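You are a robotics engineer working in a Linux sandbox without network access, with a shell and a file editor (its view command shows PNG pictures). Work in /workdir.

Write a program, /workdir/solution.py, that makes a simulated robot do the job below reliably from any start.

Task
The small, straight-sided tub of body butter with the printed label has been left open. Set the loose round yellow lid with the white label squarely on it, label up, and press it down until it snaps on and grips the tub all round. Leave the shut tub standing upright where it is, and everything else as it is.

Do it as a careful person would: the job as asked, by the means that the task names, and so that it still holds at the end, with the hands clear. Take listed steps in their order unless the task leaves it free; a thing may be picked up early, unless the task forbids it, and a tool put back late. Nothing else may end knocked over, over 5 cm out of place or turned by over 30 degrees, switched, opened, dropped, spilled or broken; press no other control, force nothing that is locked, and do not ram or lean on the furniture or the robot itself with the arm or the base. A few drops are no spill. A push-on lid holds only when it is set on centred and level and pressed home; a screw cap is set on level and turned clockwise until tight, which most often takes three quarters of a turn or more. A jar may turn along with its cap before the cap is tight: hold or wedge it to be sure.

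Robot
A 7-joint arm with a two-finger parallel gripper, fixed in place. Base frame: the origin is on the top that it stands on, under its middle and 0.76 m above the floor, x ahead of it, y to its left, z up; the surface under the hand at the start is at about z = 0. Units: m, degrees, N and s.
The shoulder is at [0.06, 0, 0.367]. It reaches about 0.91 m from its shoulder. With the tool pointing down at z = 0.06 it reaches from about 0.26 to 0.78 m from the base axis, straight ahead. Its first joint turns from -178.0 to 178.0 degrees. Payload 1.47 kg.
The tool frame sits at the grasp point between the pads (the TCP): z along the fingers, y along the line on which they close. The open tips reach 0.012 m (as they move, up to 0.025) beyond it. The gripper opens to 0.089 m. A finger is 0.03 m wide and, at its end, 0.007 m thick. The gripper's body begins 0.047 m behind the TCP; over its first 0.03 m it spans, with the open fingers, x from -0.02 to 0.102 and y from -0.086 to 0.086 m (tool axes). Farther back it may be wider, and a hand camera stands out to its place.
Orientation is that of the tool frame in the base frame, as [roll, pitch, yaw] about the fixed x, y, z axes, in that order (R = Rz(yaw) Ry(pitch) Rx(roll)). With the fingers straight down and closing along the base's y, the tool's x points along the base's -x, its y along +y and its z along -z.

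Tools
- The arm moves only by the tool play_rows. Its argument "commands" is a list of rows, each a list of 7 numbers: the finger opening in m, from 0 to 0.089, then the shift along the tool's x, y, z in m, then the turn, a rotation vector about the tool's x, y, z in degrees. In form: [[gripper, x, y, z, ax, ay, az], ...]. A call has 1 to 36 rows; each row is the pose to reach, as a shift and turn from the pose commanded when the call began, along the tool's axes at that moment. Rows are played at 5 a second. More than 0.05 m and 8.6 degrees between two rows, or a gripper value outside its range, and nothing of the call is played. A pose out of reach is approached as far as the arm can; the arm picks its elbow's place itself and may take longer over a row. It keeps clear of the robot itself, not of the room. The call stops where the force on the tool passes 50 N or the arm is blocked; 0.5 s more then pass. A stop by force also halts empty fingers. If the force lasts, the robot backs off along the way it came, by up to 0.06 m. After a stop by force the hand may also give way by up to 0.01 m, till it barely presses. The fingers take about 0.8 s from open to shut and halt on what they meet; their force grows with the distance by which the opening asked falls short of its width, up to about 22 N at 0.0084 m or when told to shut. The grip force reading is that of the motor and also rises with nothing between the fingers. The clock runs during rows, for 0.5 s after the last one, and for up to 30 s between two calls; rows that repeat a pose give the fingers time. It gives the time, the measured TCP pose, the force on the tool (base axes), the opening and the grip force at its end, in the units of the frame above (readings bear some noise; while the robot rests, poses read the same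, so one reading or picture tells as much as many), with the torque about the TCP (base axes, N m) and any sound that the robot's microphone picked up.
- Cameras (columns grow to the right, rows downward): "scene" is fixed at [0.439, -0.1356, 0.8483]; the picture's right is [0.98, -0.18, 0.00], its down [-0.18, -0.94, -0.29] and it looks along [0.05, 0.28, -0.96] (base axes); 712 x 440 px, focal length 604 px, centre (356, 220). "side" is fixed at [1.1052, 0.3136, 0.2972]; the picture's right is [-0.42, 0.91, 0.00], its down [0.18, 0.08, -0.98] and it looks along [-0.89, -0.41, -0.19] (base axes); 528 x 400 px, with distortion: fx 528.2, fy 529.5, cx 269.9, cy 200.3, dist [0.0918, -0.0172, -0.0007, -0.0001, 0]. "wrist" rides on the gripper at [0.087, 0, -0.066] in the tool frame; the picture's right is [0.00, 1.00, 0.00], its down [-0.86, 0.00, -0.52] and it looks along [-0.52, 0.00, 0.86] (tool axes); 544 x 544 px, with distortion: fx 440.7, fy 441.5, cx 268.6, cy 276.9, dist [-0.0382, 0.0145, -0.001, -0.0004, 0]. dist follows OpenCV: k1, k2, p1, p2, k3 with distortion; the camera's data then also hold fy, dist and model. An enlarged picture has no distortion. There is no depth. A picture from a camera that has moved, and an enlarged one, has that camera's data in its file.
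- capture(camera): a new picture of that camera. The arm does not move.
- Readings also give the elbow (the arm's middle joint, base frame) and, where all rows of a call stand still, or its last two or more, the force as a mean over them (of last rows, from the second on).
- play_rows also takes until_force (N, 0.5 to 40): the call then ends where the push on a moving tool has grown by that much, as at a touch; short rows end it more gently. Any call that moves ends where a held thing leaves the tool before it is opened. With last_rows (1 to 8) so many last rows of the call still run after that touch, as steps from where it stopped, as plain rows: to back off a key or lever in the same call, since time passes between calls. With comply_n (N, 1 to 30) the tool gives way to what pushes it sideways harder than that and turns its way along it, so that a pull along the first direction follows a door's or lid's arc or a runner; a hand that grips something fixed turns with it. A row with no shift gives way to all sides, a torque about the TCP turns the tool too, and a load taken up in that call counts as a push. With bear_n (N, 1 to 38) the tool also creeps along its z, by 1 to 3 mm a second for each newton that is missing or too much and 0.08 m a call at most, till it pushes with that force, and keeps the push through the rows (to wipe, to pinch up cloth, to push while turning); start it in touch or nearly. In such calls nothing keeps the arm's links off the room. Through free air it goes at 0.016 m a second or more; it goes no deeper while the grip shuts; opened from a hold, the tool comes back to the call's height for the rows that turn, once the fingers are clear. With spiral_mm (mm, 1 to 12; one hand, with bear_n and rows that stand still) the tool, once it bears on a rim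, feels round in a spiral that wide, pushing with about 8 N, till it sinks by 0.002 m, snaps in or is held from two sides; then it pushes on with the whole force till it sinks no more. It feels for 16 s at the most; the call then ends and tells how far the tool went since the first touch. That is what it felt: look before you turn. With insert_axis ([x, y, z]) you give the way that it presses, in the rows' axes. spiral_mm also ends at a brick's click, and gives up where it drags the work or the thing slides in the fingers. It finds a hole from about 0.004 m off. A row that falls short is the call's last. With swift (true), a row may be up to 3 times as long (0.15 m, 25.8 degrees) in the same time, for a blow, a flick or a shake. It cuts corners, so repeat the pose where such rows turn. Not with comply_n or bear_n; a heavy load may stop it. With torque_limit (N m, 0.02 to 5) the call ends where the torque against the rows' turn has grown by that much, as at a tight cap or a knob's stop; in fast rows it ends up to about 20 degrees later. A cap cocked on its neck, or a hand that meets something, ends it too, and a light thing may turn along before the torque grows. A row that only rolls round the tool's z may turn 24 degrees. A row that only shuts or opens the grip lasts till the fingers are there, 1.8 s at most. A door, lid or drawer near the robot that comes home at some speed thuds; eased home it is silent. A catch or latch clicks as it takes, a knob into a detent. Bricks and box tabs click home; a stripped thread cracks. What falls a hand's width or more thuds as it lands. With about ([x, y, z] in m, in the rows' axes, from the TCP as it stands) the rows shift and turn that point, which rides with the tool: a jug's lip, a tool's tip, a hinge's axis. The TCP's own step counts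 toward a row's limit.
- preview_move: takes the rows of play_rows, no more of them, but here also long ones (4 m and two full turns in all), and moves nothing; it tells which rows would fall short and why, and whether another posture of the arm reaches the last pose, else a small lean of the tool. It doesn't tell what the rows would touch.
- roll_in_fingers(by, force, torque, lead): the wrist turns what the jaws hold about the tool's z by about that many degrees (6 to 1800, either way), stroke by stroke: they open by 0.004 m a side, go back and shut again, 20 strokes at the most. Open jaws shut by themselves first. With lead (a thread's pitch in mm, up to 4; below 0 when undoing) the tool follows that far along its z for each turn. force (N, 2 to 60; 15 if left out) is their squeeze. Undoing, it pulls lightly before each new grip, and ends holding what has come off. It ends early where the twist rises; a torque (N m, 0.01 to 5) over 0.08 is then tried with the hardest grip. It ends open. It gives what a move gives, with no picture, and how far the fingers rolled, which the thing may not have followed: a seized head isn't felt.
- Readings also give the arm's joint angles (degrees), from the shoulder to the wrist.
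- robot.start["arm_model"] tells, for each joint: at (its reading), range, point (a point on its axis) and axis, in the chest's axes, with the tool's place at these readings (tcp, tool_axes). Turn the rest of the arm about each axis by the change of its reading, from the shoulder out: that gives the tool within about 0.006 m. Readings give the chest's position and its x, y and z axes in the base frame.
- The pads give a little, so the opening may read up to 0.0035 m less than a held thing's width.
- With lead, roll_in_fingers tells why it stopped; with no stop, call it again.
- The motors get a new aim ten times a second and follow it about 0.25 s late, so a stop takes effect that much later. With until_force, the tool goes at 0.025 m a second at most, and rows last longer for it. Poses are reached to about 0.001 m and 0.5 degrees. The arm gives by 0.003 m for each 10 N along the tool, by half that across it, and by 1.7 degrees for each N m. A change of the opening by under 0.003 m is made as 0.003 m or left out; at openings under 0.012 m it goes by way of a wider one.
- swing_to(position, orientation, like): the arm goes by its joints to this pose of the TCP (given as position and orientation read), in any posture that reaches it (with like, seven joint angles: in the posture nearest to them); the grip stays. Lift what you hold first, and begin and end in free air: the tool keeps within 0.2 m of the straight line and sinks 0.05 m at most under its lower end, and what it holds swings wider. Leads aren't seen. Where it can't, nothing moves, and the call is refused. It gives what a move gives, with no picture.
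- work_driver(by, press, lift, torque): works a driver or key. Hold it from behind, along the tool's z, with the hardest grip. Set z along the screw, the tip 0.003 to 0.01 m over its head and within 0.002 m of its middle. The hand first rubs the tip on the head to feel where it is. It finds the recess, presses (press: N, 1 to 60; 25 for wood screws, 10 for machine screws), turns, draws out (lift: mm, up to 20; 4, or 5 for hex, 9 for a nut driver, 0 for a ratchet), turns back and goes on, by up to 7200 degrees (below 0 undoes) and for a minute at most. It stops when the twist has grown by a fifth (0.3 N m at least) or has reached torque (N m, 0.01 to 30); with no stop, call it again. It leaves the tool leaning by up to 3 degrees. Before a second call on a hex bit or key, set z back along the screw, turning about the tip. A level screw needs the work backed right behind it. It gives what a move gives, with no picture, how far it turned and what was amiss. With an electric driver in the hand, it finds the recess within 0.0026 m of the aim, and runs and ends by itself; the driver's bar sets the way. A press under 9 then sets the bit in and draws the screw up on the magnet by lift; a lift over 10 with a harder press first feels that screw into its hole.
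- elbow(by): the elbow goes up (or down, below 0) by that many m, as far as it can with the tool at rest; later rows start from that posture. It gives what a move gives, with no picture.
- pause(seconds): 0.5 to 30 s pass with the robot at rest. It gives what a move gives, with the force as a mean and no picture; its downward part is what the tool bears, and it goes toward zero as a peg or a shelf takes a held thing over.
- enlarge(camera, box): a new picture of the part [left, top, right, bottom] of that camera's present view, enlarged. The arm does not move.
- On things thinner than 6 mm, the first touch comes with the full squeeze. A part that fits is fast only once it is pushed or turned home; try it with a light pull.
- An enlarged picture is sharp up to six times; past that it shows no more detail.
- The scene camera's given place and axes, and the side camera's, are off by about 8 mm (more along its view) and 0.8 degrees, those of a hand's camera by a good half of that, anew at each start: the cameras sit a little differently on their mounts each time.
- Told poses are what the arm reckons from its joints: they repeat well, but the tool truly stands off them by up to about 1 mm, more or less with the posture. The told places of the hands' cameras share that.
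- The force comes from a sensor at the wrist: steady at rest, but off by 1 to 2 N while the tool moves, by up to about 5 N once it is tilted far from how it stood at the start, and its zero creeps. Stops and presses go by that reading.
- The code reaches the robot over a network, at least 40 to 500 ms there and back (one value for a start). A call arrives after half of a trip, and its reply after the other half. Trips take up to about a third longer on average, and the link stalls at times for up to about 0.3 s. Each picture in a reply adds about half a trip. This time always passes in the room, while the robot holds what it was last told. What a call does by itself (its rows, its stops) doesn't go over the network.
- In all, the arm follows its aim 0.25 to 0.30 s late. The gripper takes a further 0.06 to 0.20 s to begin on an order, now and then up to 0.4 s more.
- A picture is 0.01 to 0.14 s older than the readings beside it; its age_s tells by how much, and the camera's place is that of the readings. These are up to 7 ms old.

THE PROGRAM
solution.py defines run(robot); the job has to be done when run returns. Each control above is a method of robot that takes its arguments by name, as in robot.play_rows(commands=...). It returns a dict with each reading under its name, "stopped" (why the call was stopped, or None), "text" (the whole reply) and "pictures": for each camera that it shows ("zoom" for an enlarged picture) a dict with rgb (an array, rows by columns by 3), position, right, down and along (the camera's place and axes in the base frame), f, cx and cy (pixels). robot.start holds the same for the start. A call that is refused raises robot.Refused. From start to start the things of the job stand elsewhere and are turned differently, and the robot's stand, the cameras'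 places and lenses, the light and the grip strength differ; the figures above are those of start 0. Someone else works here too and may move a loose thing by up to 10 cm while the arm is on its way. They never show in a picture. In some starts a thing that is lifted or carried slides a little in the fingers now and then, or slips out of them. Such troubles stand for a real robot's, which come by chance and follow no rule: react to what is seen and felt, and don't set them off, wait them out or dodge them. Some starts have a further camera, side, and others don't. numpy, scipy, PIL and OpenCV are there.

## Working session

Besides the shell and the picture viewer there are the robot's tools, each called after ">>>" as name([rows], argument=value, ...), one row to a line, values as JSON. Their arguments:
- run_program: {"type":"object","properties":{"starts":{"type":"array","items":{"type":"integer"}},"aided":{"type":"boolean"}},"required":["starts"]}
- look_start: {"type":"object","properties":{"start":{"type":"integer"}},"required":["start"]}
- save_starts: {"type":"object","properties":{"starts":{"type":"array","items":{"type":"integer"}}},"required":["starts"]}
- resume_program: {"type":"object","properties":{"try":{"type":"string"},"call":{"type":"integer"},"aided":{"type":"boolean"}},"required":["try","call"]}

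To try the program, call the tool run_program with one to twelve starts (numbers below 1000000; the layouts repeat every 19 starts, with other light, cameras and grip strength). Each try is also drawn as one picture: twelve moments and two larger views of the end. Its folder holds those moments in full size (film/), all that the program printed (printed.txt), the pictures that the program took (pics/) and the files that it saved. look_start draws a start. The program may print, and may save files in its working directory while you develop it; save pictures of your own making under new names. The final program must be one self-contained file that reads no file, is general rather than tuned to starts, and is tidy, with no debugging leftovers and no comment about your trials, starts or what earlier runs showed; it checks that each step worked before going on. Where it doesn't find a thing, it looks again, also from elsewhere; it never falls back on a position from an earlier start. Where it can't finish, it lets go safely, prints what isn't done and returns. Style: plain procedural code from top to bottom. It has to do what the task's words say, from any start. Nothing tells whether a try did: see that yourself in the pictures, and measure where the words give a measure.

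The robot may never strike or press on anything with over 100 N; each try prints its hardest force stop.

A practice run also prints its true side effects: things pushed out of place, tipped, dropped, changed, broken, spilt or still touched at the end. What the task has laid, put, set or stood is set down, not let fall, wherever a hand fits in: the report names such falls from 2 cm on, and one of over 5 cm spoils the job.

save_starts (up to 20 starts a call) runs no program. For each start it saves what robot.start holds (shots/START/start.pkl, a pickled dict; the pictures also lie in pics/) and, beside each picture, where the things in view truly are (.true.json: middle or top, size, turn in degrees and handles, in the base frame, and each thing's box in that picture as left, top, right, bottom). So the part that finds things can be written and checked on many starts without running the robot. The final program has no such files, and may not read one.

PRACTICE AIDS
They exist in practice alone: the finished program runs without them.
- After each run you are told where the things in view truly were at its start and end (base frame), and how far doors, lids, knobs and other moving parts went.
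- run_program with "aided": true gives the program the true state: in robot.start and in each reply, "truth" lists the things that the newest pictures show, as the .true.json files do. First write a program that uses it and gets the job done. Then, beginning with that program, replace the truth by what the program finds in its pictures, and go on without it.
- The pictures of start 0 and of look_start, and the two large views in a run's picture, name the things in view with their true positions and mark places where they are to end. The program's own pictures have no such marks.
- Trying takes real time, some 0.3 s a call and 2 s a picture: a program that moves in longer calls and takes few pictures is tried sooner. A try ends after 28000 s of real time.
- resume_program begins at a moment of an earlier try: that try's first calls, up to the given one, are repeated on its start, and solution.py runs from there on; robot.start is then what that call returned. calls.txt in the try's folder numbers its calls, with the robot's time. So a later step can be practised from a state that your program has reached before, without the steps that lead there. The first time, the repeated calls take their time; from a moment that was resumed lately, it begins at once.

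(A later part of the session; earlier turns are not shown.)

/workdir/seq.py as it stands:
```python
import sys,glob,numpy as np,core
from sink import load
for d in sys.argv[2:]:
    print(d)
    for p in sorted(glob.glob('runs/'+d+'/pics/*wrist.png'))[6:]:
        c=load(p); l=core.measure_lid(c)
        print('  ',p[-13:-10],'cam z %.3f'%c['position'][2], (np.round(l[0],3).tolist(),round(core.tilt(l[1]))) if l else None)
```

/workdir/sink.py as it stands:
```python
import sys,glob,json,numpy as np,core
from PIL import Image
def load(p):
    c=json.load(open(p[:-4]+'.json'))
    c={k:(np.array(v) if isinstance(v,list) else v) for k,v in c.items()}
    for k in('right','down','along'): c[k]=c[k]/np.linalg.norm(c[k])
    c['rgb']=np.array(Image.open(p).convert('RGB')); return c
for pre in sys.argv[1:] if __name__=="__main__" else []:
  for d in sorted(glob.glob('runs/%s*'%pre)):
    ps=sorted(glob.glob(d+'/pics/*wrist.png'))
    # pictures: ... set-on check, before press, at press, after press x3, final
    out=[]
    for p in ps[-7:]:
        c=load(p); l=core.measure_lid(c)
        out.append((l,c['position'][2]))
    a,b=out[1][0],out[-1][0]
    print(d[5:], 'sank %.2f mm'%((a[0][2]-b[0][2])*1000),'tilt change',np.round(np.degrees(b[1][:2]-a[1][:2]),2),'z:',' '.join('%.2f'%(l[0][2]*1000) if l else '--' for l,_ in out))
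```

>>> run_program(starts=[8010,8011,8012,8013,8014,8015,8016,8017,8018,8019])

```text
start 8010: the program ran to its end; ended at 128 s after 65 calls; force stops 0; side effects: none; picture: runs/083_start8010/film.png
truly, at the start (base frame, m): body butter middle [0.384, 0.111, 0.025], turned -38.0 degrees; lid middle [0.5, 0.02, 0.005], turned 0.0 degrees; highlighter middle [0.25, 0.256, 0.008], turned 172.0 degrees; highlighter middle [0.224, 0.25, 0.008], turned 177.0 degrees; yellow highlighter cap middle [0.257, 0.301, 0.007], turned 172.0 degrees; highlighter middle [0.198, 0.244, 0.008], turned -178.0 degrees; pink highlighter cap middle [0.227, 0.296, 0.007], turned 177.0 degrees; green highlighter cap middle [0.197, 0.29, 0.007], turned -178.0 degrees; white earphone case lid middle [0.275, 0.4, 0.021], turned to -0.0 degrees (shut 0.0, open 115.0); white earphone case middle [0.275, 0.4, 0.007], turned 25.0 degrees; sponge middle [0.08, 0.17, 0.013]
truly, at the end (base frame, m): body butter middle [0.382, 0.11, 0.025], turned -38.0 degrees; lid middle [0.382, 0.11, 0.048], turned 16.0 degrees; highlighter middle [0.25, 0.256, 0.008], turned 172.0 degrees; highlighter middle [0.224, 0.25, 0.008], turned 177.0 degrees; highlighter middle [0.198, 0.244, 0.008], turned -178.0 degrees; yellow highlighter cap middle [0.257, 0.301, 0.007], turned 172.0 degrees; pink highlighter cap middle [0.227, 0.296, 0.007], turned 177.0 degrees; green highlighter cap middle [0.197, 0.29, 0.007], turned -178.0 degrees; white earphone case lid middle [0.275, 0.4, 0.021], turned to -0.0 degrees (shut 0.0, open 115.0); sponge middle [0.08, 0.17, 0.013]; white earphone case middle [0.275, 0.4, 0.007], turned 25.0 degrees; crusted cream lip oil cap middle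 [0.715, 0.309, 0.008], turned 171.0 degrees; yellow duck figure middle [0.267, 0.488, 0.028], turned 30.0 degrees; crusted white lip tint cap middle [0.734, 0.311, 0.006], turned 172.0 degrees; crusted cream lip oil middle [0.719, 0.333, 0.008], turned 171.0 degrees; long red black-cap lip gloss cap middle [0.758, 0.315, 0.008], turned 173.0 degrees
truly, parts that move: white earphone case lid turns from 0 (shut) to 115 (open) degrees: -0 at the start, -0 to -0 on the way, -0 at the end
At a light pull the lid bears 1.8 N.
Done: the lid is snapped onto the tub.

start 8011: the program ran to its end; ended at 121 s after 66 calls; force stops 0; side effects: none; picture: runs/083_start8011/film.png
truly, at the start (base frame, m): body butter middle [0.638, 0.329, 0.025], turned 150.0 degrees; glue bottle cap middle [0.293, 0.538, 0.164], turned 20.0 degrees; green highlighter cap middle [0.297, 0.29, 0.007], turned -178.0 degrees; pink highlighter cap middle [0.327, 0.296, 0.007], turned 177.0 degrees; highlighter middle [0.324, 0.25, 0.008], turned 177.0 degrees; highlighter middle [0.298, 0.244, 0.008], turned -178.0 degrees; highlighter middle [0.35, 0.256, 0.008], turned 172.0 degrees; yellow highlighter cap middle [0.357, 0.301, 0.007], turned 172.0 degrees; white earphone case lid middle [0.375, 0.4, 0.021], turned to -0.0 degrees (shut 0.0, open 115.0); glue bottle middle [0.293, 0.538, 0.125], turned 20.0 degrees; white earphone case middle [0.375, 0.4, 0.007], turned 25.0 degrees; sponge middle [0.18, 0.17, 0.013]; black felt pen cap middle [0.181, 0.54, 0.114], turned 0.0 degrees; cream pot lid middle [0.293, 0.538, 0.075], turned 0.0 degrees; red felt pen cap middle [0.181, 0.551, 0.114], turned 0.0 degrees; yellow duck figure middle [0.367, 0.488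, 0.028], turned 30.0 degrees
truly, at the end (base frame, m): body butter middle [0.64, 0.33, 0.025], turned 150.0 degrees; lid middle [0.64, 0.33, 0.048], turned 21.0 degrees; crusted cream lip oil cap middle [0.815, 0.309, 0.008], turned 171.0 degrees; crusted cream lip oil middle [0.819, 0.333, 0.008], turned 171.0 degrees; crusted white lip tint cap middle [0.834, 0.311, 0.006], turned 172.0 degrees; crusted white lip tint middle [0.838, 0.337, 0.006], turned 172.0 degrees; long red black-cap lip gloss cap middle [0.858, 0.315, 0.008], turned 173.0 degrees; long red black-cap lip gloss middle [0.861, 0.34, 0.008], turned 173.0 degrees; short pink black-cap lip gloss cap middle [0.872, 0.298, 0.008], turned 173.0 degrees; short pink black-cap lip gloss middle [0.875, 0.322, 0.008], turned 173.0 degrees; pink-cap lip gloss middle [0.892, 0.312, 0.007], turned 176.0 degrees; pink-cap lip gloss cap middle [0.89, 0.284, 0.007], turned 176.0 degrees; white earphone case lid middle [0.375, 0.4, 0.021], turned to -0.0 degrees (shut 0.0, open 115.0); panda figure middle [0.463, 0.539, 0.039], turned 0.0 degrees; frosted-cap lip tint middle [0.91, 0.327, 0.009], turned 176.0 degrees; frosted-cap lip tint cap middle [0.908, 0.303, 0.009], turned 176.0 degrees
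truly, parts that move: white earphone case lid turns from 0 (shut) to 115 (open) degrees: -0 at the start, -0 to -0 on the way, -0 at the end; lilac pill case lid turns from 0 (shut) to 115 (open) degrees: -0 at the start, -0 to -0 on the way, -0 at the end
At a light pull the lid bears 1.8 N.
Done: the lid is snapped onto the tub.

start 8012: the program ran to its end; ended at 118 s after 66 calls; force stops 0; side effects: none; picture: runs/083_start8012/film.png
truly, at the start (base frame, m): body butter middle [0.496, 0.262, 0.025], turned -177.0 degrees; glue bottle cap middle [0.293, 0.538, 0.164], turned 20.0 degrees; green highlighter cap middle [0.297, 0.29, 0.007], turned -178.0 degrees; highlighter middle [0.298, 0.244, 0.008], turned -178.0 degrees; pink highlighter cap middle [0.327, 0.296, 0.007], turned 177.0 degrees; highlighter middle [0.324, 0.25, 0.008], turned 177.0 degrees; black felt pen cap middle [0.181, 0.54, 0.114], turned 0.0 degrees; glue bottle middle [0.293, 0.538, 0.125], turned 20.0 degrees; highlighter middle [0.35, 0.256, 0.008], turned 172.0 degrees; yellow highlighter cap middle [0.357, 0.301, 0.007], turned 172.0 degrees; sponge middle [0.18, 0.17, 0.013]; red felt pen cap middle [0.181, 0.551, 0.114], turned 0.0 degrees; green felt pen cap middle [0.181, 0.562, 0.114], turned 0.0 degrees; white earphone case lid middle [0.375, 0.4, 0.021], turned to -0.0 degrees (shut 0.0, open 115.0); small white dish middle [0.18, 0.439, 0.015], turned 0.0 degrees; lid middle [0.06, 0.52, 0.128], turned 15.0 degrees
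truly, at the end (base frame, m): body butter middle [0.496, 0.261, 0.025], turned -177.0 degrees; lid middle [0.496, 0.261, 0.048], turned 29.0 degrees; yellow highlighter cap middle [0.357, 0.301, 0.007], turned 172.0 degrees; highlighter middle [0.35, 0.256, 0.008], turned 172.0 degrees; white earphone case lid middle [0.375, 0.4, 0.021], turned to -0.0 degrees (shut 0.0, open 115.0); pink highlighter cap middle [0.327, 0.296, 0.007], turned 177.0 degrees; highlighter middle [0.324, 0.25, 0.008], turned 177.0 degrees; white earphone case middle [0.375, 0.4, 0.007], turned 25.0 degrees; highlighter middle [0.298, 0.244, 0.008], turned -178.0 degrees; green highlighter cap middle [0.297, 0.29, 0.007], turned -178.0 degrees; yellow duck figure middle [0.367, 0.488, 0.028], turned 30.0 degrees; panda figure middle [0.463, 0.539, 0.039], turned 0.0 degrees; lilac pill case lid middle [0.372, 0.548, 0.062], turned to -0.0 degrees (shut 0.0, open 115.0); lilac pill case middle [0.372, 0.548, 0.049], turned 6.0 degrees; pink keepsake box lid middle [0.377, 0.548, 0.038], turned to -0.0 degrees (shut 0.0, open 115.0); glue bottle cap middle [0.293, 0.538, 0.164], turned 20.0 degrees
truly, parts that move: white earphone case lid turns from 0 (shut) to 115 (open) degrees: -0 at the start, -0 to -0 on the way, -0 at the end; lilac pill case lid turns from 0 (shut) to 115 (open) degrees: -0 at the start, -0 to -0 on the way, -0 at the end; pink keepsake box lid turns from 0 (shut) to 115 (open) degrees: -0 at the start, -0 to -0 on the way, -0 at the end
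At a light pull the lid bears 1.7 N.
Done: the lid is snapped onto the tub.

start 8013: the program ran to its end; ended at 113 s after 66 calls; force stops 0; side effects: none; picture: runs/083_start8013/film.png
truly, at the start (base frame, m): body butter middle [0.557, 0.335, 0.025], turned -28.0 degrees; pink highlighter cap middle [0.277, 0.296, 0.007], turned 177.0 degrees; yellow highlighter cap middle [0.307, 0.301, 0.007], turned 172.0 degrees; highlighter middle [0.3, 0.256, 0.008], turned 172.0 degrees; highlighter middle [0.274, 0.25, 0.008], turned 177.0 degrees; green highlighter cap middle [0.247, 0.29, 0.007], turned -178.0 degrees; highlighter middle [0.248, 0.244, 0.008], turned -178.0 degrees; white earphone case lid middle [0.325, 0.4, 0.021], turned to -0.0 degrees (shut 0.0, open 115.0); white earphone case middle [0.325, 0.4, 0.007], turned 25.0 degrees; glue bottle cap middle [0.243, 0.538, 0.164], turned 20.0 degrees; glue bottle middle [0.243, 0.538, 0.125], turned 20.0 degrees; small white dish middle [0.13, 0.393, 0.015], turned 0.0 degrees; sponge middle [0.13, 0.17, 0.013]; yellow duck figure middle [0.317, 0.488, 0.028], turned 30.0 degrees; cream pot lid middle [0.243, 0.538, 0.075], turned 0.0 degrees; lilac pill case lid middle [0.322, 0.548, 0.062], turned to -0.0 degrees (shut 0.0, open 115.0)
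truly, at the end (base frame, m): body butter middle [0.558, 0.335, 0.025], turned -28.0 degrees; lid middle [0.558, 0.335, 0.048], turned 31.0 degrees; crusted cream lip oil cap middle [0.765, 0.309, 0.008], turned 171.0 degrees; crusted cream lip oil middle [0.769, 0.333, 0.008], turned 171.0 degrees; crusted white lip tint cap middle [0.784, 0.311, 0.006], turned 172.0 degrees; crusted white lip tint middle [0.788, 0.337, 0.006], turned 172.0 degrees; white earphone case lid middle [0.325, 0.4, 0.021], turned to -0.0 degrees (shut 0.0, open 115.0); panda figure middle [0.413, 0.539, 0.039], turned 0.0 degrees; white earphone case middle [0.325, 0.4, 0.007], turned 25.0 degrees; long red black-cap lip gloss cap middle [0.808, 0.315, 0.008], turned 173.0 degrees; long red black-cap lip gloss middle [0.811, 0.34, 0.008], turned 173.0 degrees; yellow highlighter cap middle [0.307, 0.301, 0.007], turned 172.0 degrees; short pink black-cap lip gloss cap middle [0.822, 0.298, 0.008], turned 173.0 degrees; short pink black-cap lip gloss middle [0.825, 0.322, 0.008], turned 173.0 degrees; highlighter middle [0.3, 0.256, 0.008], turned 172.0 degrees; yellow duck figure middle [0.317, 0.488, 0.028], turned 30.0 degrees
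truly, parts that move: white earphone case lid turns from 0 (shut) to 115 (open) degrees: -0 at the start, -0 to -0 on the way, -0 at the end; lilac pill case lid turns from 0 (shut) to 115 (open) degrees: -0 at the start, -0 to -0 on the way, -0 at the end; pink keepsake box lid turns from 0 (shut) to 115 (open) degrees: -0 at the start, -0 to -0 on the way, -0 at the end
At a light pull the lid bears 1.8 N.
Done: the lid is snapped onto the tub.

start 8014: the program ran to its end; ended at 109 s after 67 calls; force stops 0; side effects: none; picture: runs/083_start8014/film.png
truly, at the start (base frame, m): body butter middle [0.396, 0.042, 0.025], turned -122.0 degrees; lid middle [0.233, 0.163, 0.005], turned 135.0 degrees; highlighter middle [0.243, -0.181, 0.008], turned -53.0 degrees
truly, at the end (base frame, m): body butter middle [0.395, 0.043, 0.025], turned -123.0 degrees; lid middle [0.395, 0.043, 0.048], turned 99.0 degrees; highlighter middle [0.243, -0.181, 0.008], turned -53.0 degrees; highlighter middle [0.266, -0.195, 0.008], turned -48.0 degrees; highlighter middle [0.288, -0.21, 0.008], turned -43.0 degrees; yellow highlighter cap middle [0.207, -0.208, 0.007], turned -53.0 degrees; pink highlighter cap middle [0.231, -0.226, 0.007], turned -48.0 degrees; green highlighter cap middle [0.257, -0.243, 0.007], turned -43.0 degrees; white earphone case lid middle [0.124, -0.265, 0.021], turned to -0.0 degrees (shut 0.0, open 115.0); white earphone case middle [0.124, -0.265, 0.007], turned 160.0 degrees
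truly, parts that move: white earphone case lid turns from 0 (shut) to 115 (open) degrees: -0 at the start, -0 to -0 on the way, -0 at the end
At a light pull the lid bears 1.5 N.
Done: the lid is snapped onto the tub.

start 8015: the program ran to its end; ended at 128 s after 65 calls; force stops 0; side effects: none; picture: runs/083_start8015/film.png
truly, at the start (base frame, m): body butter middle [0.674, 0.148, 0.025], turned -58.0 degrees; white earphone case lid middle [0.375, 0.35, 0.021], turned to -0.0 degrees (shut 0.0, open 115.0); yellow highlighter cap middle [0.357, 0.251, 0.007], turned 172.0 degrees; highlighter middle [0.35, 0.206, 0.008], turned 172.0 degrees; white earphone case middle [0.375, 0.35, 0.007], turned 25.0 degrees; pink highlighter cap middle [0.327, 0.246, 0.007], turned 177.0 degrees; highlighter middle [0.324, 0.2, 0.008], turned 177.0 degrees; green highlighter cap middle [0.297, 0.24, 0.007], turned -178.0 degrees; glue bottle cap middle [0.293, 0.488, 0.164], turned 20.0 degrees; highlighter middle [0.298, 0.194, 0.008], turned -178.0 degrees; yellow duck figure middle [0.367, 0.438, 0.028], turned 30.0 degrees; lilac pill case lid middle [0.372, 0.498, 0.062], turned to -0.0 degrees (shut 0.0, open 115.0); glue bottle middle [0.293, 0.488, 0.125], turned 20.0 degrees; lilac pill case middle [0.372, 0.498, 0.049], turned 6.0 degrees; panda figure middle [0.463, 0.489, 0.039], turned 0.0 degrees; pink keepsake box lid middle [0.377, 0.498, 0.038], turned to -0.0 degrees (shut 0.0, open 115.0)
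truly, at the end (base frame, m): body butter middle [0.676, 0.147, 0.025], turned -57.0 degrees; lid middle [0.676, 0.147, 0.048], turned 17.0 degrees; crusted cream lip oil cap middle [0.815, 0.259, 0.008], turned 171.0 degrees; crusted white lip tint cap middle [0.834, 0.261, 0.006], turned 172.0 degrees; crusted cream lip oil middle [0.819, 0.283, 0.008], turned 171.0 degrees; long red black-cap lip gloss cap middle [0.858, 0.265, 0.008], turned 173.0 degrees; short pink black-cap lip gloss cap middle [0.872, 0.248, 0.008], turned 173.0 degrees; crusted white lip tint middle [0.838, 0.287, 0.006], turned 172.0 degrees; pink-cap lip gloss cap middle [0.89, 0.234, 0.007], turned 176.0 degrees; frosted-cap lip tint cap middle [0.908, 0.253, 0.009], turned 176.0 degrees; pink-cap lip gloss middle [0.892, 0.262, 0.007], turned 176.0 degrees; frosted-cap lip tint middle [0.91, 0.277, 0.009], turned 176.0 degrees; flower-cap lip gloss cap middle [0.977, 0.2, 0.007], turned 106.0 degrees; black lipstick middle [0.965, 0.168, 0.01], turned -76.0 degrees; coral and pink lip tint middle [0.985, 0.22, 0.008], turned -71.0 degrees; black lipstick cap middle [0.996, 0.175, 0.01], turned -76.0 degrees
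truly, parts that move: white earphone case lid turns from 0 (shut) to 115 (open) degrees: -0 at the start, -0 to -0 on the way, -0 at the end; lilac pill case lid turns from 0 (shut) to 115 (open) degrees: -0 at the start, -0 to -0 on the way, -0 at the end; pink keepsake box lid turns from 0 (shut) to 115 (open) degrees: -0 at the start, -0 to -0 on the way, -0 at the end
At a light pull the lid bears 1.8 N.
Done: the lid is snapped onto the tub.

start 8016: the program ran to its end; ended at 127 s after 77 calls; force stops 0; side effects: none; picture: runs/083_start8016/film.png
truly, at the start (base frame, m): body butter middle [0.309, 0.096, 0.025], turned -98.0 degrees; lid middle [0.55, 0.02, 0.005], turned 0.0 degrees
truly, at the end (base frame, m): body butter middle [0.307, 0.095, 0.025], turned -98.0 degrees; lid middle [0.307, 0.095, 0.048], turned -9.0 degrees; highlighter middle [0.3, 0.256, 0.008], turned 172.0 degrees; highlighter middle [0.274, 0.25, 0.008], turned 177.0 degrees; highlighter middle [0.248, 0.244, 0.008], turned -178.0 degrees; pink highlighter cap middle [0.277, 0.296, 0.007], turned 177.0 degrees; green highlighter cap middle [0.247, 0.29, 0.007], turned -178.0 degrees; sponge middle [0.13, 0.17, 0.013]; small white dish middle [0.13, 0.297, 0.015], turned 0.0 degrees
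At a light pull the lid bears 1.9 N.
Done: the lid is snapped onto the tub.

start 8017: the program ran to its end; ended at 121 s after 77 calls; force stops 0; side effects: none; picture: runs/083_start8017/film.png
truly, at the start (base frame, m): body butter middle [0.309, 0.104, 0.025], turned 1.0 degrees; lid middle [0.55, 0.02, 0.005], turned 0.0 degrees
truly, at the end (base frame, m): body butter middle [0.307, 0.103, 0.025], turned 1.0 degrees; lid middle [0.307, 0.103, 0.048], turned 33.0 degrees; highlighter middle [0.3, 0.256, 0.008], turned 172.0 degrees; highlighter middle [0.274, 0.25, 0.008], turned 177.0 degrees; highlighter middle [0.248, 0.244, 0.008], turned -178.0 degrees; yellow highlighter cap middle [0.307, 0.301, 0.007], turned 172.0 degrees; pink highlighter cap middle [0.277, 0.296, 0.007], turned 177.0 degrees; green highlighter cap middle [0.247, 0.29, 0.007], turned -178.0 degrees; sponge middle [0.13, 0.17, 0.013]; white earphone case lid middle [0.325, 0.4, 0.021], turned to -0.0 degrees (shut 0.0, open 115.0); white earphone case middle [0.325, 0.4, 0.007], turned 25.0 degrees; small white dish middle [0.1, 0.33, 0.015], turned 0.0 degrees; yellow duck figure middle [0.317, 0.488, 0.028], turned 30.0 degrees; panda figure middle [0.413, 0.539, 0.039], turned 0.0 degrees
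truly, parts that move: white earphone case lid turns from 0 (shut) to 115 (open) degrees: -0 at the start, -0 to -0 on the way, -0 at the end
At a light pull the lid bears 1.8 N.
Done: the lid is snapped onto the tub.

start 8018: the program ran to its end; ended at 117 s after 67 calls; force stops 0; side effects: none; picture: runs/083_start8018/film.png
truly, at the start (base frame, m): body butter middle [0.632, 0.113, 0.025], turned -90.0 degrees; lid middle [0.55, -0.03, 0.005], turned 0.0 degrees; highlighter middle [0.3, 0.206, 0.008], turned 172.0 degrees; highlighter middle [0.274, 0.2, 0.008], turned 177.0 degrees; highlighter middle [0.248, 0.194, 0.008], turned -178.0 degrees; yellow highlighter cap middle [0.307, 0.251, 0.007], turned 172.0 degrees; pink highlighter cap middle [0.277, 0.246, 0.007], turned 177.0 degrees; green highlighter cap middle [0.247, 0.24, 0.007], turned -178.0 degrees; sponge middle [0.13, 0.12, 0.013]; white earphone case lid middle [0.325, 0.35, 0.021], turned to -0.0 degrees (shut 0.0, open 115.0); white earphone case middle [0.325, 0.35, 0.007], turned 25.0 degrees
truly, at the end (base frame, m): body butter middle [0.632, 0.113, 0.025], turned -89.0 degrees; lid middle [0.632, 0.113, 0.048], turned 15.0 degrees; crusted cream lip oil cap middle [0.765, 0.259, 0.008], turned 171.0 degrees; crusted white lip tint cap middle [0.784, 0.261, 0.006], turned 172.0 degrees; long red black-cap lip gloss cap middle [0.808, 0.265, 0.008], turned 173.0 degrees; crusted cream lip oil middle [0.769, 0.283, 0.008], turned 171.0 degrees; short pink black-cap lip gloss cap middle [0.822, 0.248, 0.008], turned 173.0 degrees; pink-cap lip gloss cap middle [0.84, 0.234, 0.007], turned 176.0 degrees; crusted white lip tint middle [0.788,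 0.287, 0.006], turned 172.0 degrees; frosted-cap lip tint cap middle [0.858, 0.253, 0.009], turned 176.0 degrees; short pink black-cap lip gloss middle [0.825, 0.272, 0.008], turned 173.0 degrees; long red black-cap lip gloss middle [0.811, 0.29, 0.008], turned 173.0 degrees; pink-cap lip gloss middle [0.842, 0.262, 0.007], turned 176.0 degrees; frosted-cap lip tint middle [0.86, 0.277, 0.009], turned 176.0 degrees; black lipstick middle [0.915, 0.168, 0.01], turned -76.0 degrees; flower-cap lip gloss cap middle [0.927, 0.2, 0.007], turned 106.0 degrees
truly, parts that move: white earphone case lid turns from 0 (shut) to 115 (open) degrees: -0 at the start, -0 to -0 on the way, -0 at the end
At a light pull the lid bears 1.9 N.
Done: the lid is snapped onto the tub.

start 8019: the program ran to its end; ended at 116 s after 65 calls; force stops 0; side effects: none; picture: runs/083_start8019/film.png
truly, at the start (base frame, m): body butter middle [0.613, 0.069, 0.025], turned -148.0 degrees; lid middle [0.55, -0.03, 0.005], turned 0.0 degrees
truly, at the end (base frame, m): body butter middle [0.614, 0.069, 0.025], turned -147.0 degrees; lid middle [0.614, 0.069, 0.048], turned -4.0 degrees; crusted cream lip oil cap middle [0.765, 0.259, 0.008], turned 171.0 degrees; crusted white lip tint cap middle [0.784, 0.261, 0.006], turned 172.0 degrees; long red black-cap lip gloss cap middle [0.808, 0.265, 0.008], turned 173.0 degrees; pink-cap lip gloss cap middle [0.84, 0.234, 0.007], turned 176.0 degrees; short pink black-cap lip gloss cap middle [0.822, 0.248, 0.008], turned 173.0 degrees; crusted cream lip oil middle [0.769, 0.283, 0.008], turned 171.0 degrees; crusted white lip tint middle [0.788, 0.287, 0.006], turned 172.0 degrees; frosted-cap lip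 tint cap middle [0.858, 0.253, 0.009], turned 176.0 degrees; short pink black-cap lip gloss middle [0.825, 0.272, 0.008], turned 173.0 degrees; long red black-cap lip gloss middle [0.811, 0.29, 0.008], turned 173.0 degrees; pink-cap lip gloss middle [0.842, 0.262, 0.007], turned 176.0 degrees; black lipstick middle [0.915, 0.168, 0.01], turned -76.0 degrees; flower-cap lip gloss cap middle [0.927, 0.2, 0.007], turned 106.0 degrees; frosted-cap lip tint middle [0.86, 0.277, 0.009], turned 176.0 degrees
At a light pull the lid bears 2.1 N.
Done: the lid is snapped onto the tub.
```

>>> run_program(starts=[8020,8021,8022,8023,8024,8025,8026,8027,8028,8029])

```text
start 8020: the program ran to its end; ended at 108 s after 66 calls; force stops 0; side effects: none; picture: runs/084_start8020/film.png
truly, at the start (base frame, m): body butter middle [0.612, 0.077, 0.025], turned 112.0 degrees; glue bottle cap middle [0.243, 0.488, 0.164], turned 20.0 degrees; glue bottle middle [0.243, 0.488, 0.125], turned 20.0 degrees; cream pot lid middle [0.243, 0.488, 0.075], turned 0.0 degrees; lilac pill case lid middle [0.322, 0.498, 0.062], turned to -0.0 degrees (shut 0.0, open 115.0); white earphone case lid middle [0.325, 0.35, 0.021], turned to -0.0 degrees (shut 0.0, open 115.0); lilac pill case middle [0.322, 0.498, 0.049], turned 6.0 degrees; yellow duck figure middle [0.317, 0.438, 0.028], turned 30.0 degrees; white earphone case middle [0.325, 0.35, 0.007], turned 25.0 degrees; pink keepsake box lid middle [0.327, 0.498, 0.038], turned to -0.0 degrees (shut 0.0, open 115.0); cream-collared pot middle [0.243, 0.488, 0.038], turned 0.0 degrees; black felt pen cap middle [0.131, 0.49, 0.114], turned 0.0 degrees; red felt pen cap middle [0.131, 0.501, 0.114], turned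 0.0 degrees; yellow highlighter cap middle [0.307, 0.251, 0.007], turned 172.0 degrees; green felt pen cap middle [0.131, 0.512, 0.114], turned 0.0 degrees; pink highlighter cap middle [0.277, 0.246, 0.007], turned 177.0 degrees
truly, at the end (base frame, m): body butter middle [0.612, 0.078, 0.025], turned 113.0 degrees; lid middle [0.612, 0.078, 0.048], turned 12.0 degrees; crusted cream lip oil cap middle [0.765, 0.259, 0.008], turned 171.0 degrees; crusted white lip tint cap middle [0.784, 0.261, 0.006], turned 172.0 degrees; long red black-cap lip gloss cap middle [0.808, 0.265, 0.008], turned 173.0 degrees; short pink black-cap lip gloss cap middle [0.822, 0.248, 0.008], turned 173.0 degrees; pink-cap lip gloss cap middle [0.84, 0.234, 0.007], turned 176.0 degrees; crusted cream lip oil middle [0.769, 0.283, 0.008], turned 171.0 degrees; crusted white lip tint middle [0.788, 0.287, 0.006], turned 172.0 degrees; frosted-cap lip tint cap middle [0.858, 0.253, 0.009], turned 176.0 degrees; short pink black-cap lip gloss middle [0.825, 0.272, 0.008], turned 173.0 degrees; long red black-cap lip gloss middle [0.811, 0.29, 0.008], turned 173.0 degrees; pink-cap lip gloss middle [0.842, 0.262, 0.007], turned 176.0 degrees; black lipstick middle [0.915, 0.168, 0.01], turned -76.0 degrees; flower-cap lip gloss cap middle [0.927, 0.2, 0.007], turned 106.0 degrees; frosted-cap lip tint middle [0.86, 0.277, 0.009], turned 176.0 degrees
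truly, parts that move: lilac pill case lid turns from 0 (shut) to 115 (open) degrees: -0 at the start, -0 to -0 on the way, -0 at the end; white earphone case lid turns from 0 (shut) to 115 (open) degrees: -0 at the start, -0 to -0 on the way, -0 at the end; pink keepsake box lid turns from 0 (shut) to 115 (open) degrees: -0 at the start, -0 to -0 on the way, -0 at the end
At a light pull the lid bears 1.8 N.
Done: the lid is snapped onto the tub.

start 8021: the program ran to its end; ended at 121 s after 66 calls; force stops 0; side effects: none; picture: runs/084_start8021/film.png
truly, at the start (base frame, m): body butter middle [0.469, 0.278, 0.025], turned 43.0 degrees; glue bottle cap middle [0.243, 0.538, 0.164], turned 20.0 degrees; glue bottle middle [0.243, 0.538, 0.125], turned 20.0 degrees; black felt pen cap middle [0.131, 0.54, 0.114], turned 0.0 degrees; cream pot lid middle [0.243, 0.538, 0.075], turned 0.0 degrees; red felt pen cap middle [0.131, 0.551, 0.114], turned 0.0 degrees; green felt pen cap middle [0.131, 0.562, 0.114], turned 0.0 degrees; felt pen middle [0.16, 0.54, 0.065], turned 0.0 degrees; felt pen middle [0.16, 0.551, 0.065], turned 0.0 degrees; blue-collared pen pot middle [0.168, 0.538, 0.048], turned 0.0 degrees; lilac pill case lid middle [0.322, 0.548, 0.062], turned to -0.0 degrees (shut 0.0, open 115.0); cream-collared pot middle [0.243, 0.538, 0.038], turned 0.0 degrees; felt pen middle [0.16, 0.562, 0.065], turned 0.0 degrees; lilac pill case middle [0.322, 0.548, 0.049], turned 6.0 degrees; yellow duck figure middle [0.317, 0.488, 0.028], turned 30.0 degrees; white earphone case lid middle [0.325, 0.4, 0.021], turned to -0.0 degrees (shut 0.0, open 115.0)
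truly, at the end (base frame, m): body butter middle [0.468, 0.277, 0.025], turned 43.0 degrees; lid middle [0.468, 0.277, 0.048], turned 31.0 degrees; yellow highlighter cap middle [0.307, 0.301, 0.007], turned 172.0 degrees; highlighter middle [0.3, 0.256, 0.008], turned 172.0 degrees; white earphone case lid middle [0.325, 0.4, 0.021], turned to -0.0 degrees (shut 0.0, open 115.0); white earphone case middle [0.325, 0.4, 0.007], turned 25.0 degrees; pink highlighter cap middle [0.277, 0.296, 0.007], turned 177.0 degrees; highlighter middle [0.274, 0.25, 0.008], turned 177.0 degrees; green highlighter cap middle [0.247, 0.29, 0.007], turned -178.0 degrees; highlighter middle [0.248, 0.244, 0.008], turned -178.0 degrees; yellow duck figure middle [0.317, 0.488, 0.028], turned 30.0 degrees; panda figure middle [0.413, 0.539, 0.039], turned 0.0 degrees; lilac pill case lid middle [0.322, 0.548, 0.062], turned to -0.0 degrees (shut 0.0, open 115.0); lilac pill case middle [0.322, 0.548, 0.049], turned 6.0 degrees; pink keepsake box lid middle [0.327, 0.548, 0.038], turned to -0.0 degrees (shut 0.0, open 115.0); small white dish middle [0.177, 0.33, 0.015], turned 0.0 degrees
truly, parts that move: lilac pill case lid turns from 0 (shut) to 115 (open) degrees: -0 at the start, -0 to -0 on the way, -0 at the end; white earphone case lid turns from 0 (shut) to 115 (open) degrees: -0 at the start, -0 to -0 on the way, -0 at the end; pink keepsake box lid turns from 0 (shut) to 115 (open) degrees: -0 at the start, -0 to -0 on the way, -0 at the end
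At a light pull the lid bears 1.7 N.
Done: the lid is snapped onto the tub.

start 8022: the program ran to its end; ended at 112 s after 65 calls; force stops 0; side effects: none; picture: runs/084_start8022/film.png
truly, at the start (base frame, m): body butter middle [0.428, 0.126, 0.025], turned 68.0 degrees; lid middle [0.55, 0.02, 0.005], turned 0.0 degrees; highlighter middle [0.3, 0.256, 0.008], turned 172.0 degrees; highlighter middle [0.274, 0.25, 0.008], turned 177.0 degrees; highlighter middle [0.248, 0.244, 0.008], turned -178.0 degrees; yellow highlighter cap middle [0.307, 0.301, 0.007], turned 172.0 degrees; pink highlighter cap middle [0.277, 0.296, 0.007], turned 177.0 degrees; green highlighter cap middle [0.247, 0.29, 0.007], turned -178.0 degrees; sponge middle [0.13, 0.17, 0.013]
truly, at the end (base frame, m): body butter middle [0.427, 0.125, 0.025], turned 68.0 degrees; lid middle [0.427, 0.125, 0.048], turned 17.0 degrees; highlighter middle [0.3, 0.256, 0.008], turned 172.0 degrees; highlighter middle [0.274, 0.25, 0.008], turned 177.0 degrees; highlighter middle [0.248, 0.244, 0.008], turned -178.0 degrees; yellow highlighter cap middle [0.307, 0.301, 0.007], turned 172.0 degrees; pink highlighter cap middle [0.277, 0.296, 0.007], turned 177.0 degrees; green highlighter cap middle [0.247, 0.29, 0.007], turned -178.0 degrees; sponge middle [0.13, 0.17, 0.013]; crusted cream lip oil cap middle [0.765, 0.309, 0.008], turned 171.0 degrees; crusted white lip tint cap middle [0.784, 0.311, 0.006], turned 172.0 degrees; crusted cream lip oil middle [0.769, 0.333, 0.008], turned 171.0 degrees
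At a light pull the lid bears 1.8 N.
Done: the lid is snapped onto the tub.

start 8023: the program ran to its end; ended at 130 s after 65 calls; force stops 0; side effects: none; picture: runs/084_start8023/film.png
truly, at the start (base frame, m): body butter middle [0.569, 0.156, 0.025], turned -166.0 degrees; lid middle [0.5, 0.02, 0.005], turned 0.0 degrees; highlighter middle [0.25, 0.256, 0.008], turned 172.0 degrees; highlighter middle [0.224, 0.25, 0.008], turned 177.0 degrees; yellow highlighter cap middle [0.257, 0.301, 0.007], turned 172.0 degrees; highlighter middle [0.198, 0.244, 0.008], turned -178.0 degrees; pink highlighter cap middle [0.227, 0.296, 0.007], turned 177.0 degrees; green highlighter cap middle [0.197, 0.29, 0.007], turned -178.0 degrees; white earphone case lid middle [0.275, 0.4, 0.021], turned to -0.0 degrees (shut 0.0, open 115.0); crusted cream lip oil cap middle [0.715, 0.309, 0.008], turned 171.0 degrees; white earphone case middle [0.275, 0.4, 0.007], turned 25.0 degrees; crusted white lip tint cap middle [0.734, 0.311, 0.006], turned 172.0 degrees
truly, at the end (base frame, m): body butter middle [0.569, 0.156, 0.025], turned -166.0 degrees; lid middle [0.569, 0.156, 0.048], turned 14.0 degrees; crusted cream lip oil cap middle [0.715, 0.309, 0.008], turned 171.0 degrees; crusted white lip tint cap middle [0.734, 0.311, 0.006], turned 172.0 degrees; long red black-cap lip gloss cap middle [0.758, 0.315, 0.008], turned 173.0 degrees; short pink black-cap lip gloss cap middle [0.772, 0.298, 0.008], turned 173.0 degrees; pink-cap lip gloss cap middle [0.79, 0.284, 0.007], turned 176.0 degrees; crusted white lip tint middle [0.738, 0.337, 0.006], turned 172.0 degrees; frosted-cap lip tint cap middle [0.808, 0.303, 0.009], turned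 176.0 degrees; short pink black-cap lip gloss middle [0.775, 0.322, 0.008], turned 173.0 degrees; long red black-cap lip gloss middle [0.761, 0.34, 0.008], turned 173.0 degrees; pink-cap lip gloss middle [0.792, 0.312, 0.007], turned 176.0 degrees; frosted-cap lip tint middle [0.81, 0.327, 0.009], turned 176.0 degrees; black lipstick middle [0.865, 0.218, 0.01], turned -76.0 degrees; flower-cap lip gloss cap middle [0.877, 0.25, 0.007], turned 106.0 degrees; coral and pink lip tint middle [0.885, 0.27, 0.008], turned -71.0 degrees
truly, parts that move: white earphone case lid turns from 0 (shut) to 115 (open) degrees: -0 at the start, -0 to -0 on the way, -0 at the end
At a light pull the lid bears 1.9 N.
Done: the lid is snapped onto the tub.

start 8024: the program ran to its end; ended at 126 s after 66 calls; force stops 0; side effects: none; picture: runs/084_start8024/film.png
truly, at the start (base frame, m): body butter middle [0.59, 0.264, 0.025], turned 145.0 degrees; glue bottle cap middle [0.243, 0.488, 0.164], turned 20.0 degrees; glue bottle middle [0.243, 0.488, 0.125], turned 20.0 degrees; white earphone case lid middle [0.325, 0.35, 0.021], turned to -0.0 degrees (shut 0.0, open 115.0); cream pot lid middle [0.243, 0.488, 0.075], turned 0.0 degrees; white earphone case middle [0.325, 0.35, 0.007], turned 25.0 degrees; lilac pill case lid middle [0.322, 0.498, 0.062], turned to -0.0 degrees (shut 0.0, open 115.0); yellow highlighter cap middle [0.307, 0.251, 0.007], turned 172.0 degrees; yellow duck figure middle [0.317, 0.438, 0.028], turned 30.0 degrees; pink highlighter cap middle [0.277, 0.246, 0.007], turned 177.0 degrees; green highlighter cap middle [0.247, 0.24, 0.007], turned -178.0 degrees; lilac pill case middle [0.322, 0.498, 0.049], turned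 6.0 degrees; black felt pen cap middle [0.131, 0.49, 0.114], turned 0.0 degrees; pink keepsake box lid middle [0.327, 0.498, 0.038], turned to -0.0 degrees (shut 0.0, open 115.0); cream-collared pot middle [0.243, 0.488, 0.038], turned 0.0 degrees; red felt pen cap middle [0.131, 0.501, 0.114], turned 0.0 degrees
truly, at the end (base frame, m): body butter middle [0.59, 0.263, 0.025], turned 144.0 degrees; lid middle [0.59, 0.263, 0.048], turned 30.0 degrees; white earphone case lid middle [0.325, 0.35, 0.021], turned to -0.0 degrees (shut 0.0, open 115.0); panda figure middle [0.413, 0.489, 0.039], turned 0.0 degrees; white earphone case middle [0.325, 0.35, 0.007], turned 25.0 degrees; yellow highlighter cap middle [0.307, 0.251, 0.007], turned 172.0 degrees; highlighter middle [0.3, 0.206, 0.008], turned 172.0 degrees; pink highlighter cap middle [0.277, 0.246, 0.007], turned 177.0 degrees; yellow duck figure middle [0.317, 0.438, 0.028], turned 30.0 degrees; highlighter middle [0.274, 0.2, 0.008], turned 177.0 degrees; lilac pill case lid middle [0.322, 0.498, 0.062], turned to -0.0 degrees (shut 0.0, open 115.0); pink keepsake box lid middle [0.327, 0.498, 0.038], turned to -0.0 degrees (shut 0.0, open 115.0); lilac pill case middle [0.322, 0.498, 0.049], turned 6.0 degrees; green highlighter cap middle [0.247, 0.24, 0.007], turned -178.0 degrees; highlighter middle [0.248, 0.194, 0.008], turned -178.0 degrees; pink keepsake box middle [0.327, 0.498, 0.014], turned 0.0 degrees
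truly, parts that move: white earphone case lid turns from 0 (shut) to 115 (open) degrees: -0 at the start, -0 to -0 on the way, -0 at the end; lilac pill case lid turns from 0 (shut) to 115 (open) degrees: -0 at the start, -0 to -0 on the way, -0 at the end; pink keepsake box lid turns from 0 (shut) to 115 (open) degrees: -0 at the start, -0 to -0 on the way, -0 at the end
At a light pull the lid bears 1.8 N.
Done: the lid is snapped onto the tub.

start 8025: the program ran to its end; ended at 133 s after 67 calls; force stops 0; side effects: none; picture: runs/084_start8025/film.png
truly, at the start (base frame, m): body butter middle [0.291, 0.074, 0.025], turned -58.0 degrees; lid middle [0.233, 0.233, 0.005], turned 135.0 degrees; highlighter middle [0.243, -0.11, 0.008], turned -53.0 degrees
truly, at the end (base frame, m): body butter middle [0.29, 0.074, 0.025], turned -59.0 degrees; lid middle [0.29, 0.074, 0.048], turned 52.0 degrees; highlighter middle [0.243, -0.11, 0.008], turned -53.0 degrees; highlighter middle [0.266, -0.125, 0.008], turned -48.0 degrees; highlighter middle [0.288, -0.139, 0.008], turned -43.0 degrees; yellow highlighter cap middle [0.207, -0.137, 0.007], turned -53.0 degrees; pink highlighter cap middle [0.231, -0.155, 0.007], turned -48.0 degrees; green highlighter cap middle [0.257, -0.172, 0.007], turned -43.0 degrees; white earphone case lid middle [0.124, -0.194, 0.021], turned to -0.0 degrees (shut 0.0, open 115.0); white earphone case middle [0.124, -0.194, 0.007], turned 160.0 degrees
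truly, parts that move: white earphone case lid turns from 0 (shut) to 115 (open) degrees: -0 at the start, -0 to -0 on the way, -0 at the end
At a light pull the lid bears 1.6 N.
Done: the lid is snapped onto the tub.

start 8026: the program ran to its end; ended at 125 s after 66 calls; force stops 0; side effects: none; picture: runs/084_start8026/film.png
truly, at the start (base frame, m): body butter middle [0.457, 0.115, 0.025], turned 44.0 degrees; white earphone case lid middle [0.275, 0.4, 0.021], turned to -0.0 degrees (shut 0.0, open 115.0); yellow highlighter cap middle [0.257, 0.301, 0.007], turned 172.0 degrees; white earphone case middle [0.275, 0.4, 0.007], turned 25.0 degrees; glue bottle cap middle [0.193, 0.538, 0.164], turned 20.0 degrees; highlighter middle [0.25, 0.256, 0.008], turned 172.0 degrees; pink highlighter cap middle [0.227, 0.296, 0.007], turned 177.0 degrees; highlighter middle [0.224, 0.25, 0.008], turned 177.0 degrees; panda figure middle [0.363, 0.539, 0.039], turned 0.0 degrees; lilac pill case lid middle [0.272, 0.548, 0.062], turned to -0.0 degrees (shut 0.0, open 115.0); yellow duck figure middle [0.267, 0.488, 0.028], turned 30.0 degrees; glue bottle middle [0.193, 0.538, 0.125], turned 20.0 degrees; green highlighter cap middle [0.197, 0.29, 0.007], turned -178.0 degrees; lilac pill case middle [0.272, 0.548, 0.049], turned 6.0 degrees; highlighter middle [0.198, 0.244, 0.008], turned -178.0 degrees; pink keepsake box lid middle [0.277, 0.548, 0.038], turned to -0.0 degrees (shut 0.0, open 115.0)
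truly, at the end (base frame, m): body butter middle [0.457, 0.115, 0.025], turned 43.0 degrees; lid middle [0.457, 0.115, 0.048], turned 44.0 degrees; highlighter middle [0.25, 0.256, 0.008], turned 172.0 degrees; highlighter middle [0.224, 0.25, 0.008], turned 177.0 degrees; yellow highlighter cap middle [0.257, 0.301, 0.007], turned 172.0 degrees; highlighter middle [0.198, 0.244, 0.008], turned -178.0 degrees; pink highlighter cap middle [0.227, 0.296, 0.007], turned 177.0 degrees; green highlighter cap middle [0.197, 0.29, 0.007], turned -178.0 degrees; white earphone case lid middle [0.275, 0.4, 0.021], turned to -0.0 degrees (shut 0.0, open 115.0); white earphone case middle [0.275, 0.4, 0.007], turned 25.0 degrees; sponge middle [0.08, 0.17, 0.013]; yellow duck figure middle [0.267, 0.488, 0.028], turned 30.0 degrees
truly, parts that move: white earphone case lid turns from 0 (shut) to 115 (open) degrees: -0 at the start, -0 to -0 on the way, -0 at the end; lilac pill case lid turns from 0 (shut) to 115 (open) degrees: -0 at the start, -0 to -0 on the way, -0 at the end; pink keepsake box lid turns from 0 (shut) to 115 (open) degrees: -0 at the start, -0 to -0 on the way, -0 at the end
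At a light pull the lid bears 2.1 N.
Done: the lid is snapped onto the tub.

start 8027: the program ran to its end; ended at 109 s after 65 calls; force stops 0; side effects: none; picture: runs/084_start8027/film.png
truly, at the start (base frame, m): body butter middle [0.31, 0.071, 0.025], turned 98.0 degrees; lid middle [0.233, 0.233, 0.005], turned 135.0 degrees; short pink black-cap lip gloss cap middle [-0.156, 0.23, 0.008], turned -52.0 degrees
truly, at the end (base frame, m): body butter middle [0.307, 0.071, 0.025], turned 98.0 degrees; lid middle [0.307, 0.071, 0.048], turned 97.0 degrees; highlighter middle [0.243, -0.11, 0.008], turned -53.0 degrees; highlighter middle [0.266, -0.125, 0.008], turned -48.0 degrees; highlighter middle [0.288, -0.139, 0.008], turned -43.0 degrees; sponge middle [0.424, -0.17, 0.013]; yellow highlighter cap middle [0.207, -0.137, 0.007], turned -53.0 degrees; pink highlighter cap middle [0.231, -0.155, 0.007], turned -48.0 degrees; green highlighter cap middle [0.257, -0.172, 0.007], turned -43.0 degrees; white earphone case lid middle [0.124, -0.194, 0.021], turned to -0.0 degrees (shut 0.0, open 115.0); white earphone case middle [0.124, -0.194, 0.007], turned 160.0 degrees
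truly, parts that move: white earphone case lid turns from 0 (shut) to 115 (open) degrees: -0 at the start, -0 to -0 on the way, -0 at the end
At a light pull the lid bears 1.8 N.
Done: the lid is snapped onto the tub.

start 8028: the program ran to its end; ended at 117 s after 66 calls; force stops 0; side effects: none; picture: runs/084_start8028/film.png
truly, at the start (base frame, m): body butter middle [0.451, 0.083, 0.025], turned 113.0 degrees; lid middle [0.55, 0.02, 0.005], turned 0.0 degrees
truly, at the end (base frame, m): body butter middle [0.45, 0.082, 0.025], turned 114.0 degrees; lid middle [0.45, 0.082, 0.048], turned 10.0 degrees; highlighter middle [0.3, 0.256, 0.008], turned 172.0 degrees; highlighter middle [0.274, 0.25, 0.008], turned 177.0 degrees; highlighter middle [0.248, 0.244, 0.008], turned -178.0 degrees; yellow highlighter cap middle [0.307, 0.301, 0.007], turned 172.0 degrees; pink highlighter cap middle [0.277, 0.296, 0.007], turned 177.0 degrees; green highlighter cap middle [0.247, 0.29, 0.007], turned -178.0 degrees; sponge middle [0.13, 0.17, 0.013]; white earphone case lid middle [0.325, 0.4, 0.021], turned to -0.0 degrees (shut 0.0, open 115.0); white earphone case middle [0.325, 0.4, 0.007], turned 25.0 degrees
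truly, parts that move: white earphone case lid turns from 0 (shut) to 115 (open) degrees: -0 at the start, -0 to -0 on the way, -0 at the end
At a light pull the lid bears 1.6 N.
Done: the lid is snapped onto the tub.

start 8029: the program ran to its end; ended at 109 s after 65 calls; force stops 0; side effects: none; picture: runs/084_start8029/film.png
truly, at the start (base frame, m): body butter middle [0.384, 0.111, 0.025], turned -38.0 degrees; lid middle [0.5, 0.02, 0.005], turned 0.0 degrees
truly, at the end (base frame, m): body butter middle [0.383, 0.109, 0.025], turned -37.0 degrees; lid middle [0.383, 0.109, 0.048], turned 16.0 degrees; highlighter middle [0.25, 0.256, 0.008], turned 172.0 degrees; highlighter middle [0.224, 0.25, 0.008], turned 177.0 degrees; highlighter middle [0.198, 0.244, 0.008], turned -178.0 degrees; yellow highlighter cap middle [0.257, 0.301, 0.007], turned 172.0 degrees; pink highlighter cap middle [0.227, 0.296, 0.007], turned 177.0 degrees; green highlighter cap middle [0.197, 0.29, 0.007], turned -178.0 degrees; white earphone case lid middle [0.275, 0.4, 0.021], turned to -0.0 degrees (shut 0.0, open 115.0); sponge middle [0.08, 0.17, 0.013]; white earphone case middle [0.275, 0.4, 0.007], turned 25.0 degrees; crusted cream lip oil cap middle [0.715, 0.309, 0.008], turned 171.0 degrees; yellow duck figure middle [0.267, 0.488, 0.028], turned 30.0 degrees; crusted white lip tint cap middle [0.734, 0.311, 0.006], turned 172.0 degrees; crusted cream lip oil middle [0.719, 0.333, 0.008], turned 171.0 degrees; long red black-cap lip gloss cap middle [0.758, 0.315, 0.008], turned 173.0 degrees
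truly, parts that move: white earphone case lid turns from 0 (shut) to 115 (open) degrees: -0 at the start, -0 to -0 on the way, -0 at the end
At a light pull the lid bears 1.7 N.
Done: the lid is snapped onto the tub.
```

```bash
cd /workdir && python sink.py 083 084 | cut -c1-70; python seq.py x 083_start8016 083_start8017; cmp solution.py core_v11.py && cmp solution.py runs/084_start8029/solution.py && echo "solution.py is the tested file"
```

```text
083_start8010 sank 1.07 mm tilt change [-0.03  0.03] z: 43.88 43.71 --
083_start8011 sank 1.39 mm tilt change [ 0.01 -0.02] z: 53.26 53.29 --
083_start8012 sank 1.45 mm tilt change [0.09 0.07] z: 44.09 44.22 -- 4
083_start8013 sank 0.96 mm tilt change [-0.02 -0.01] z: 40.63 40.34 --
083_start8014 sank 1.16 mm tilt change [0.02 0.  ] z: 48.23 47.98 -- 4
083_start8015 sank 1.69 mm tilt change [-0.03 -0.03] z: 41.35 37.03 --
083_start8016 sank 1.35 mm tilt change [-0.08 -0.01] z: 47.71 48.22 --
083_start8017 sank 1.20 mm tilt change [0.03 0.05] z: 44.37 43.94 -- 4
083_start8018 sank 1.28 mm tilt change [-0.01 -0.01] z: 39.34 39.28 --
083_start8019 sank 1.10 mm tilt change [-0.1   0.04] z: 42.90 42.63 --
084_start8020 sank 1.28 mm tilt change [ 0.09 -0.  ] z: 48.32 48.23 --
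084_start8021 sank 1.27 mm tilt change [-0.03  0.03] z: 49.89 49.86 --
084_start8022 sank 1.29 mm tilt change [ 0.02 -0.02] z: 50.43 50.33 --
084_start8023 sank 1.48 mm tilt change [-0.   -0.03] z: 48.56 48.71 --
084_start8024 sank 1.06 mm tilt change [-0.08  0.02] z: 58.92 58.70 --
084_start8025 sank 1.23 mm tilt change [0.03 0.02] z: 47.53 47.49 -- 4
084_start8026 sank 0.82 mm tilt change [-0.02  0.03] z: 47.56 47.25 --
084_start8027 sank 1.26 mm tilt change [-0. -0.] z: 38.85 38.46 -- 37.
084_start8028 sank 1.26 mm tilt change [0.06 0.03] z: 45.79 45.66 -- 4
084_start8029 sank 1.19 mm tilt change [-0.05  0.03] z: 50.09 50.14 --
083_start8016
   020 cam z 0.237 None
   022 cam z 0.236 ([0.55, 0.02, 0.003], 0)
   023 cam z 0.236 ([0.55, 0.02, 0.003], 0)
   026 cam z 0.157 ([0.55, 0.02, 0.003], 0)
   030 cam z 0.086 ([0.55, 0.02, 0.003], 0)
   037 cam z 0.237 ([0.46, 0.042, 0.003], 0)
   038 cam z 0.237 ([0.46, 0.042, 0.003], 0)
   041 cam z 0.156 ([0.46, 0.042, 0.003], 0)
   045 cam z 0.086 ([0.461, 0.042, 0.003], 0)
   050 cam z 0.172 ([0.385, 0.069, 0.089], 1)
   055 cam z 0.171 ([0.31, 0.096, 0.087], 0)
   063 cam z 0.132 ([0.307, 0.095, 0.048], 0)
   069 cam z 0.237 ([0.306, 0.095, 0.048], 1)
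   074 cam z 0.149 None
   079 cam z 0.166 ([0.307, 0.096, 0.047], 0)
   081 cam z 0.160 ([0.307, 0.096, 0.046], 0)
   085 cam z 0.130 ([0.307, 0.096, 0.047], 0)
   096 cam z 0.236 ([0.307, 0.095, 0.047], 0)
083_start8017
   020 cam z 0.237 None
   022 cam z 0.237 ([0.548, 0.019, -0.0], 0)
   023 cam z 0.237 ([0.548, 0.019, -0.0], 0)
   025 cam z 0.157 ([0.548, 0.019, -0.0], 0)
   029 cam z 0.086 ([0.548, 0.018, -0.0], 0)
   036 cam z 0.237 ([0.383, 0.065, -0.0], 0)
   037 cam z 0.237 ([0.383, 0.065, -0.0], 0)
   040 cam z 0.157 ([0.382, 0.065, -0.0], 0)
   044 cam z 0.087 ([0.382, 0.065, -0.0], 0)
   049 cam z 0.172 ([0.38, 0.066, 0.085], 0)
   054 cam z 0.170 ([0.308, 0.101, 0.083], 0)
   062 cam z 0.132 ([0.305, 0.101, 0.044], 1)
   068 cam z 0.237 ([0.306, 0.101, 0.044], 0)
   073 cam z 0.149 None
   078 cam z 0.166 ([0.306, 0.101, 0.043], 0)
   080 cam z 0.161 ([0.306, 0.101, 0.043], 0)
   084 cam z 0.130 ([0.306, 0.101, 0.043], 0)
   095 cam z 0.237 ([0.306, 0.101, 0.043], 0)
solution.py is the tested file
```

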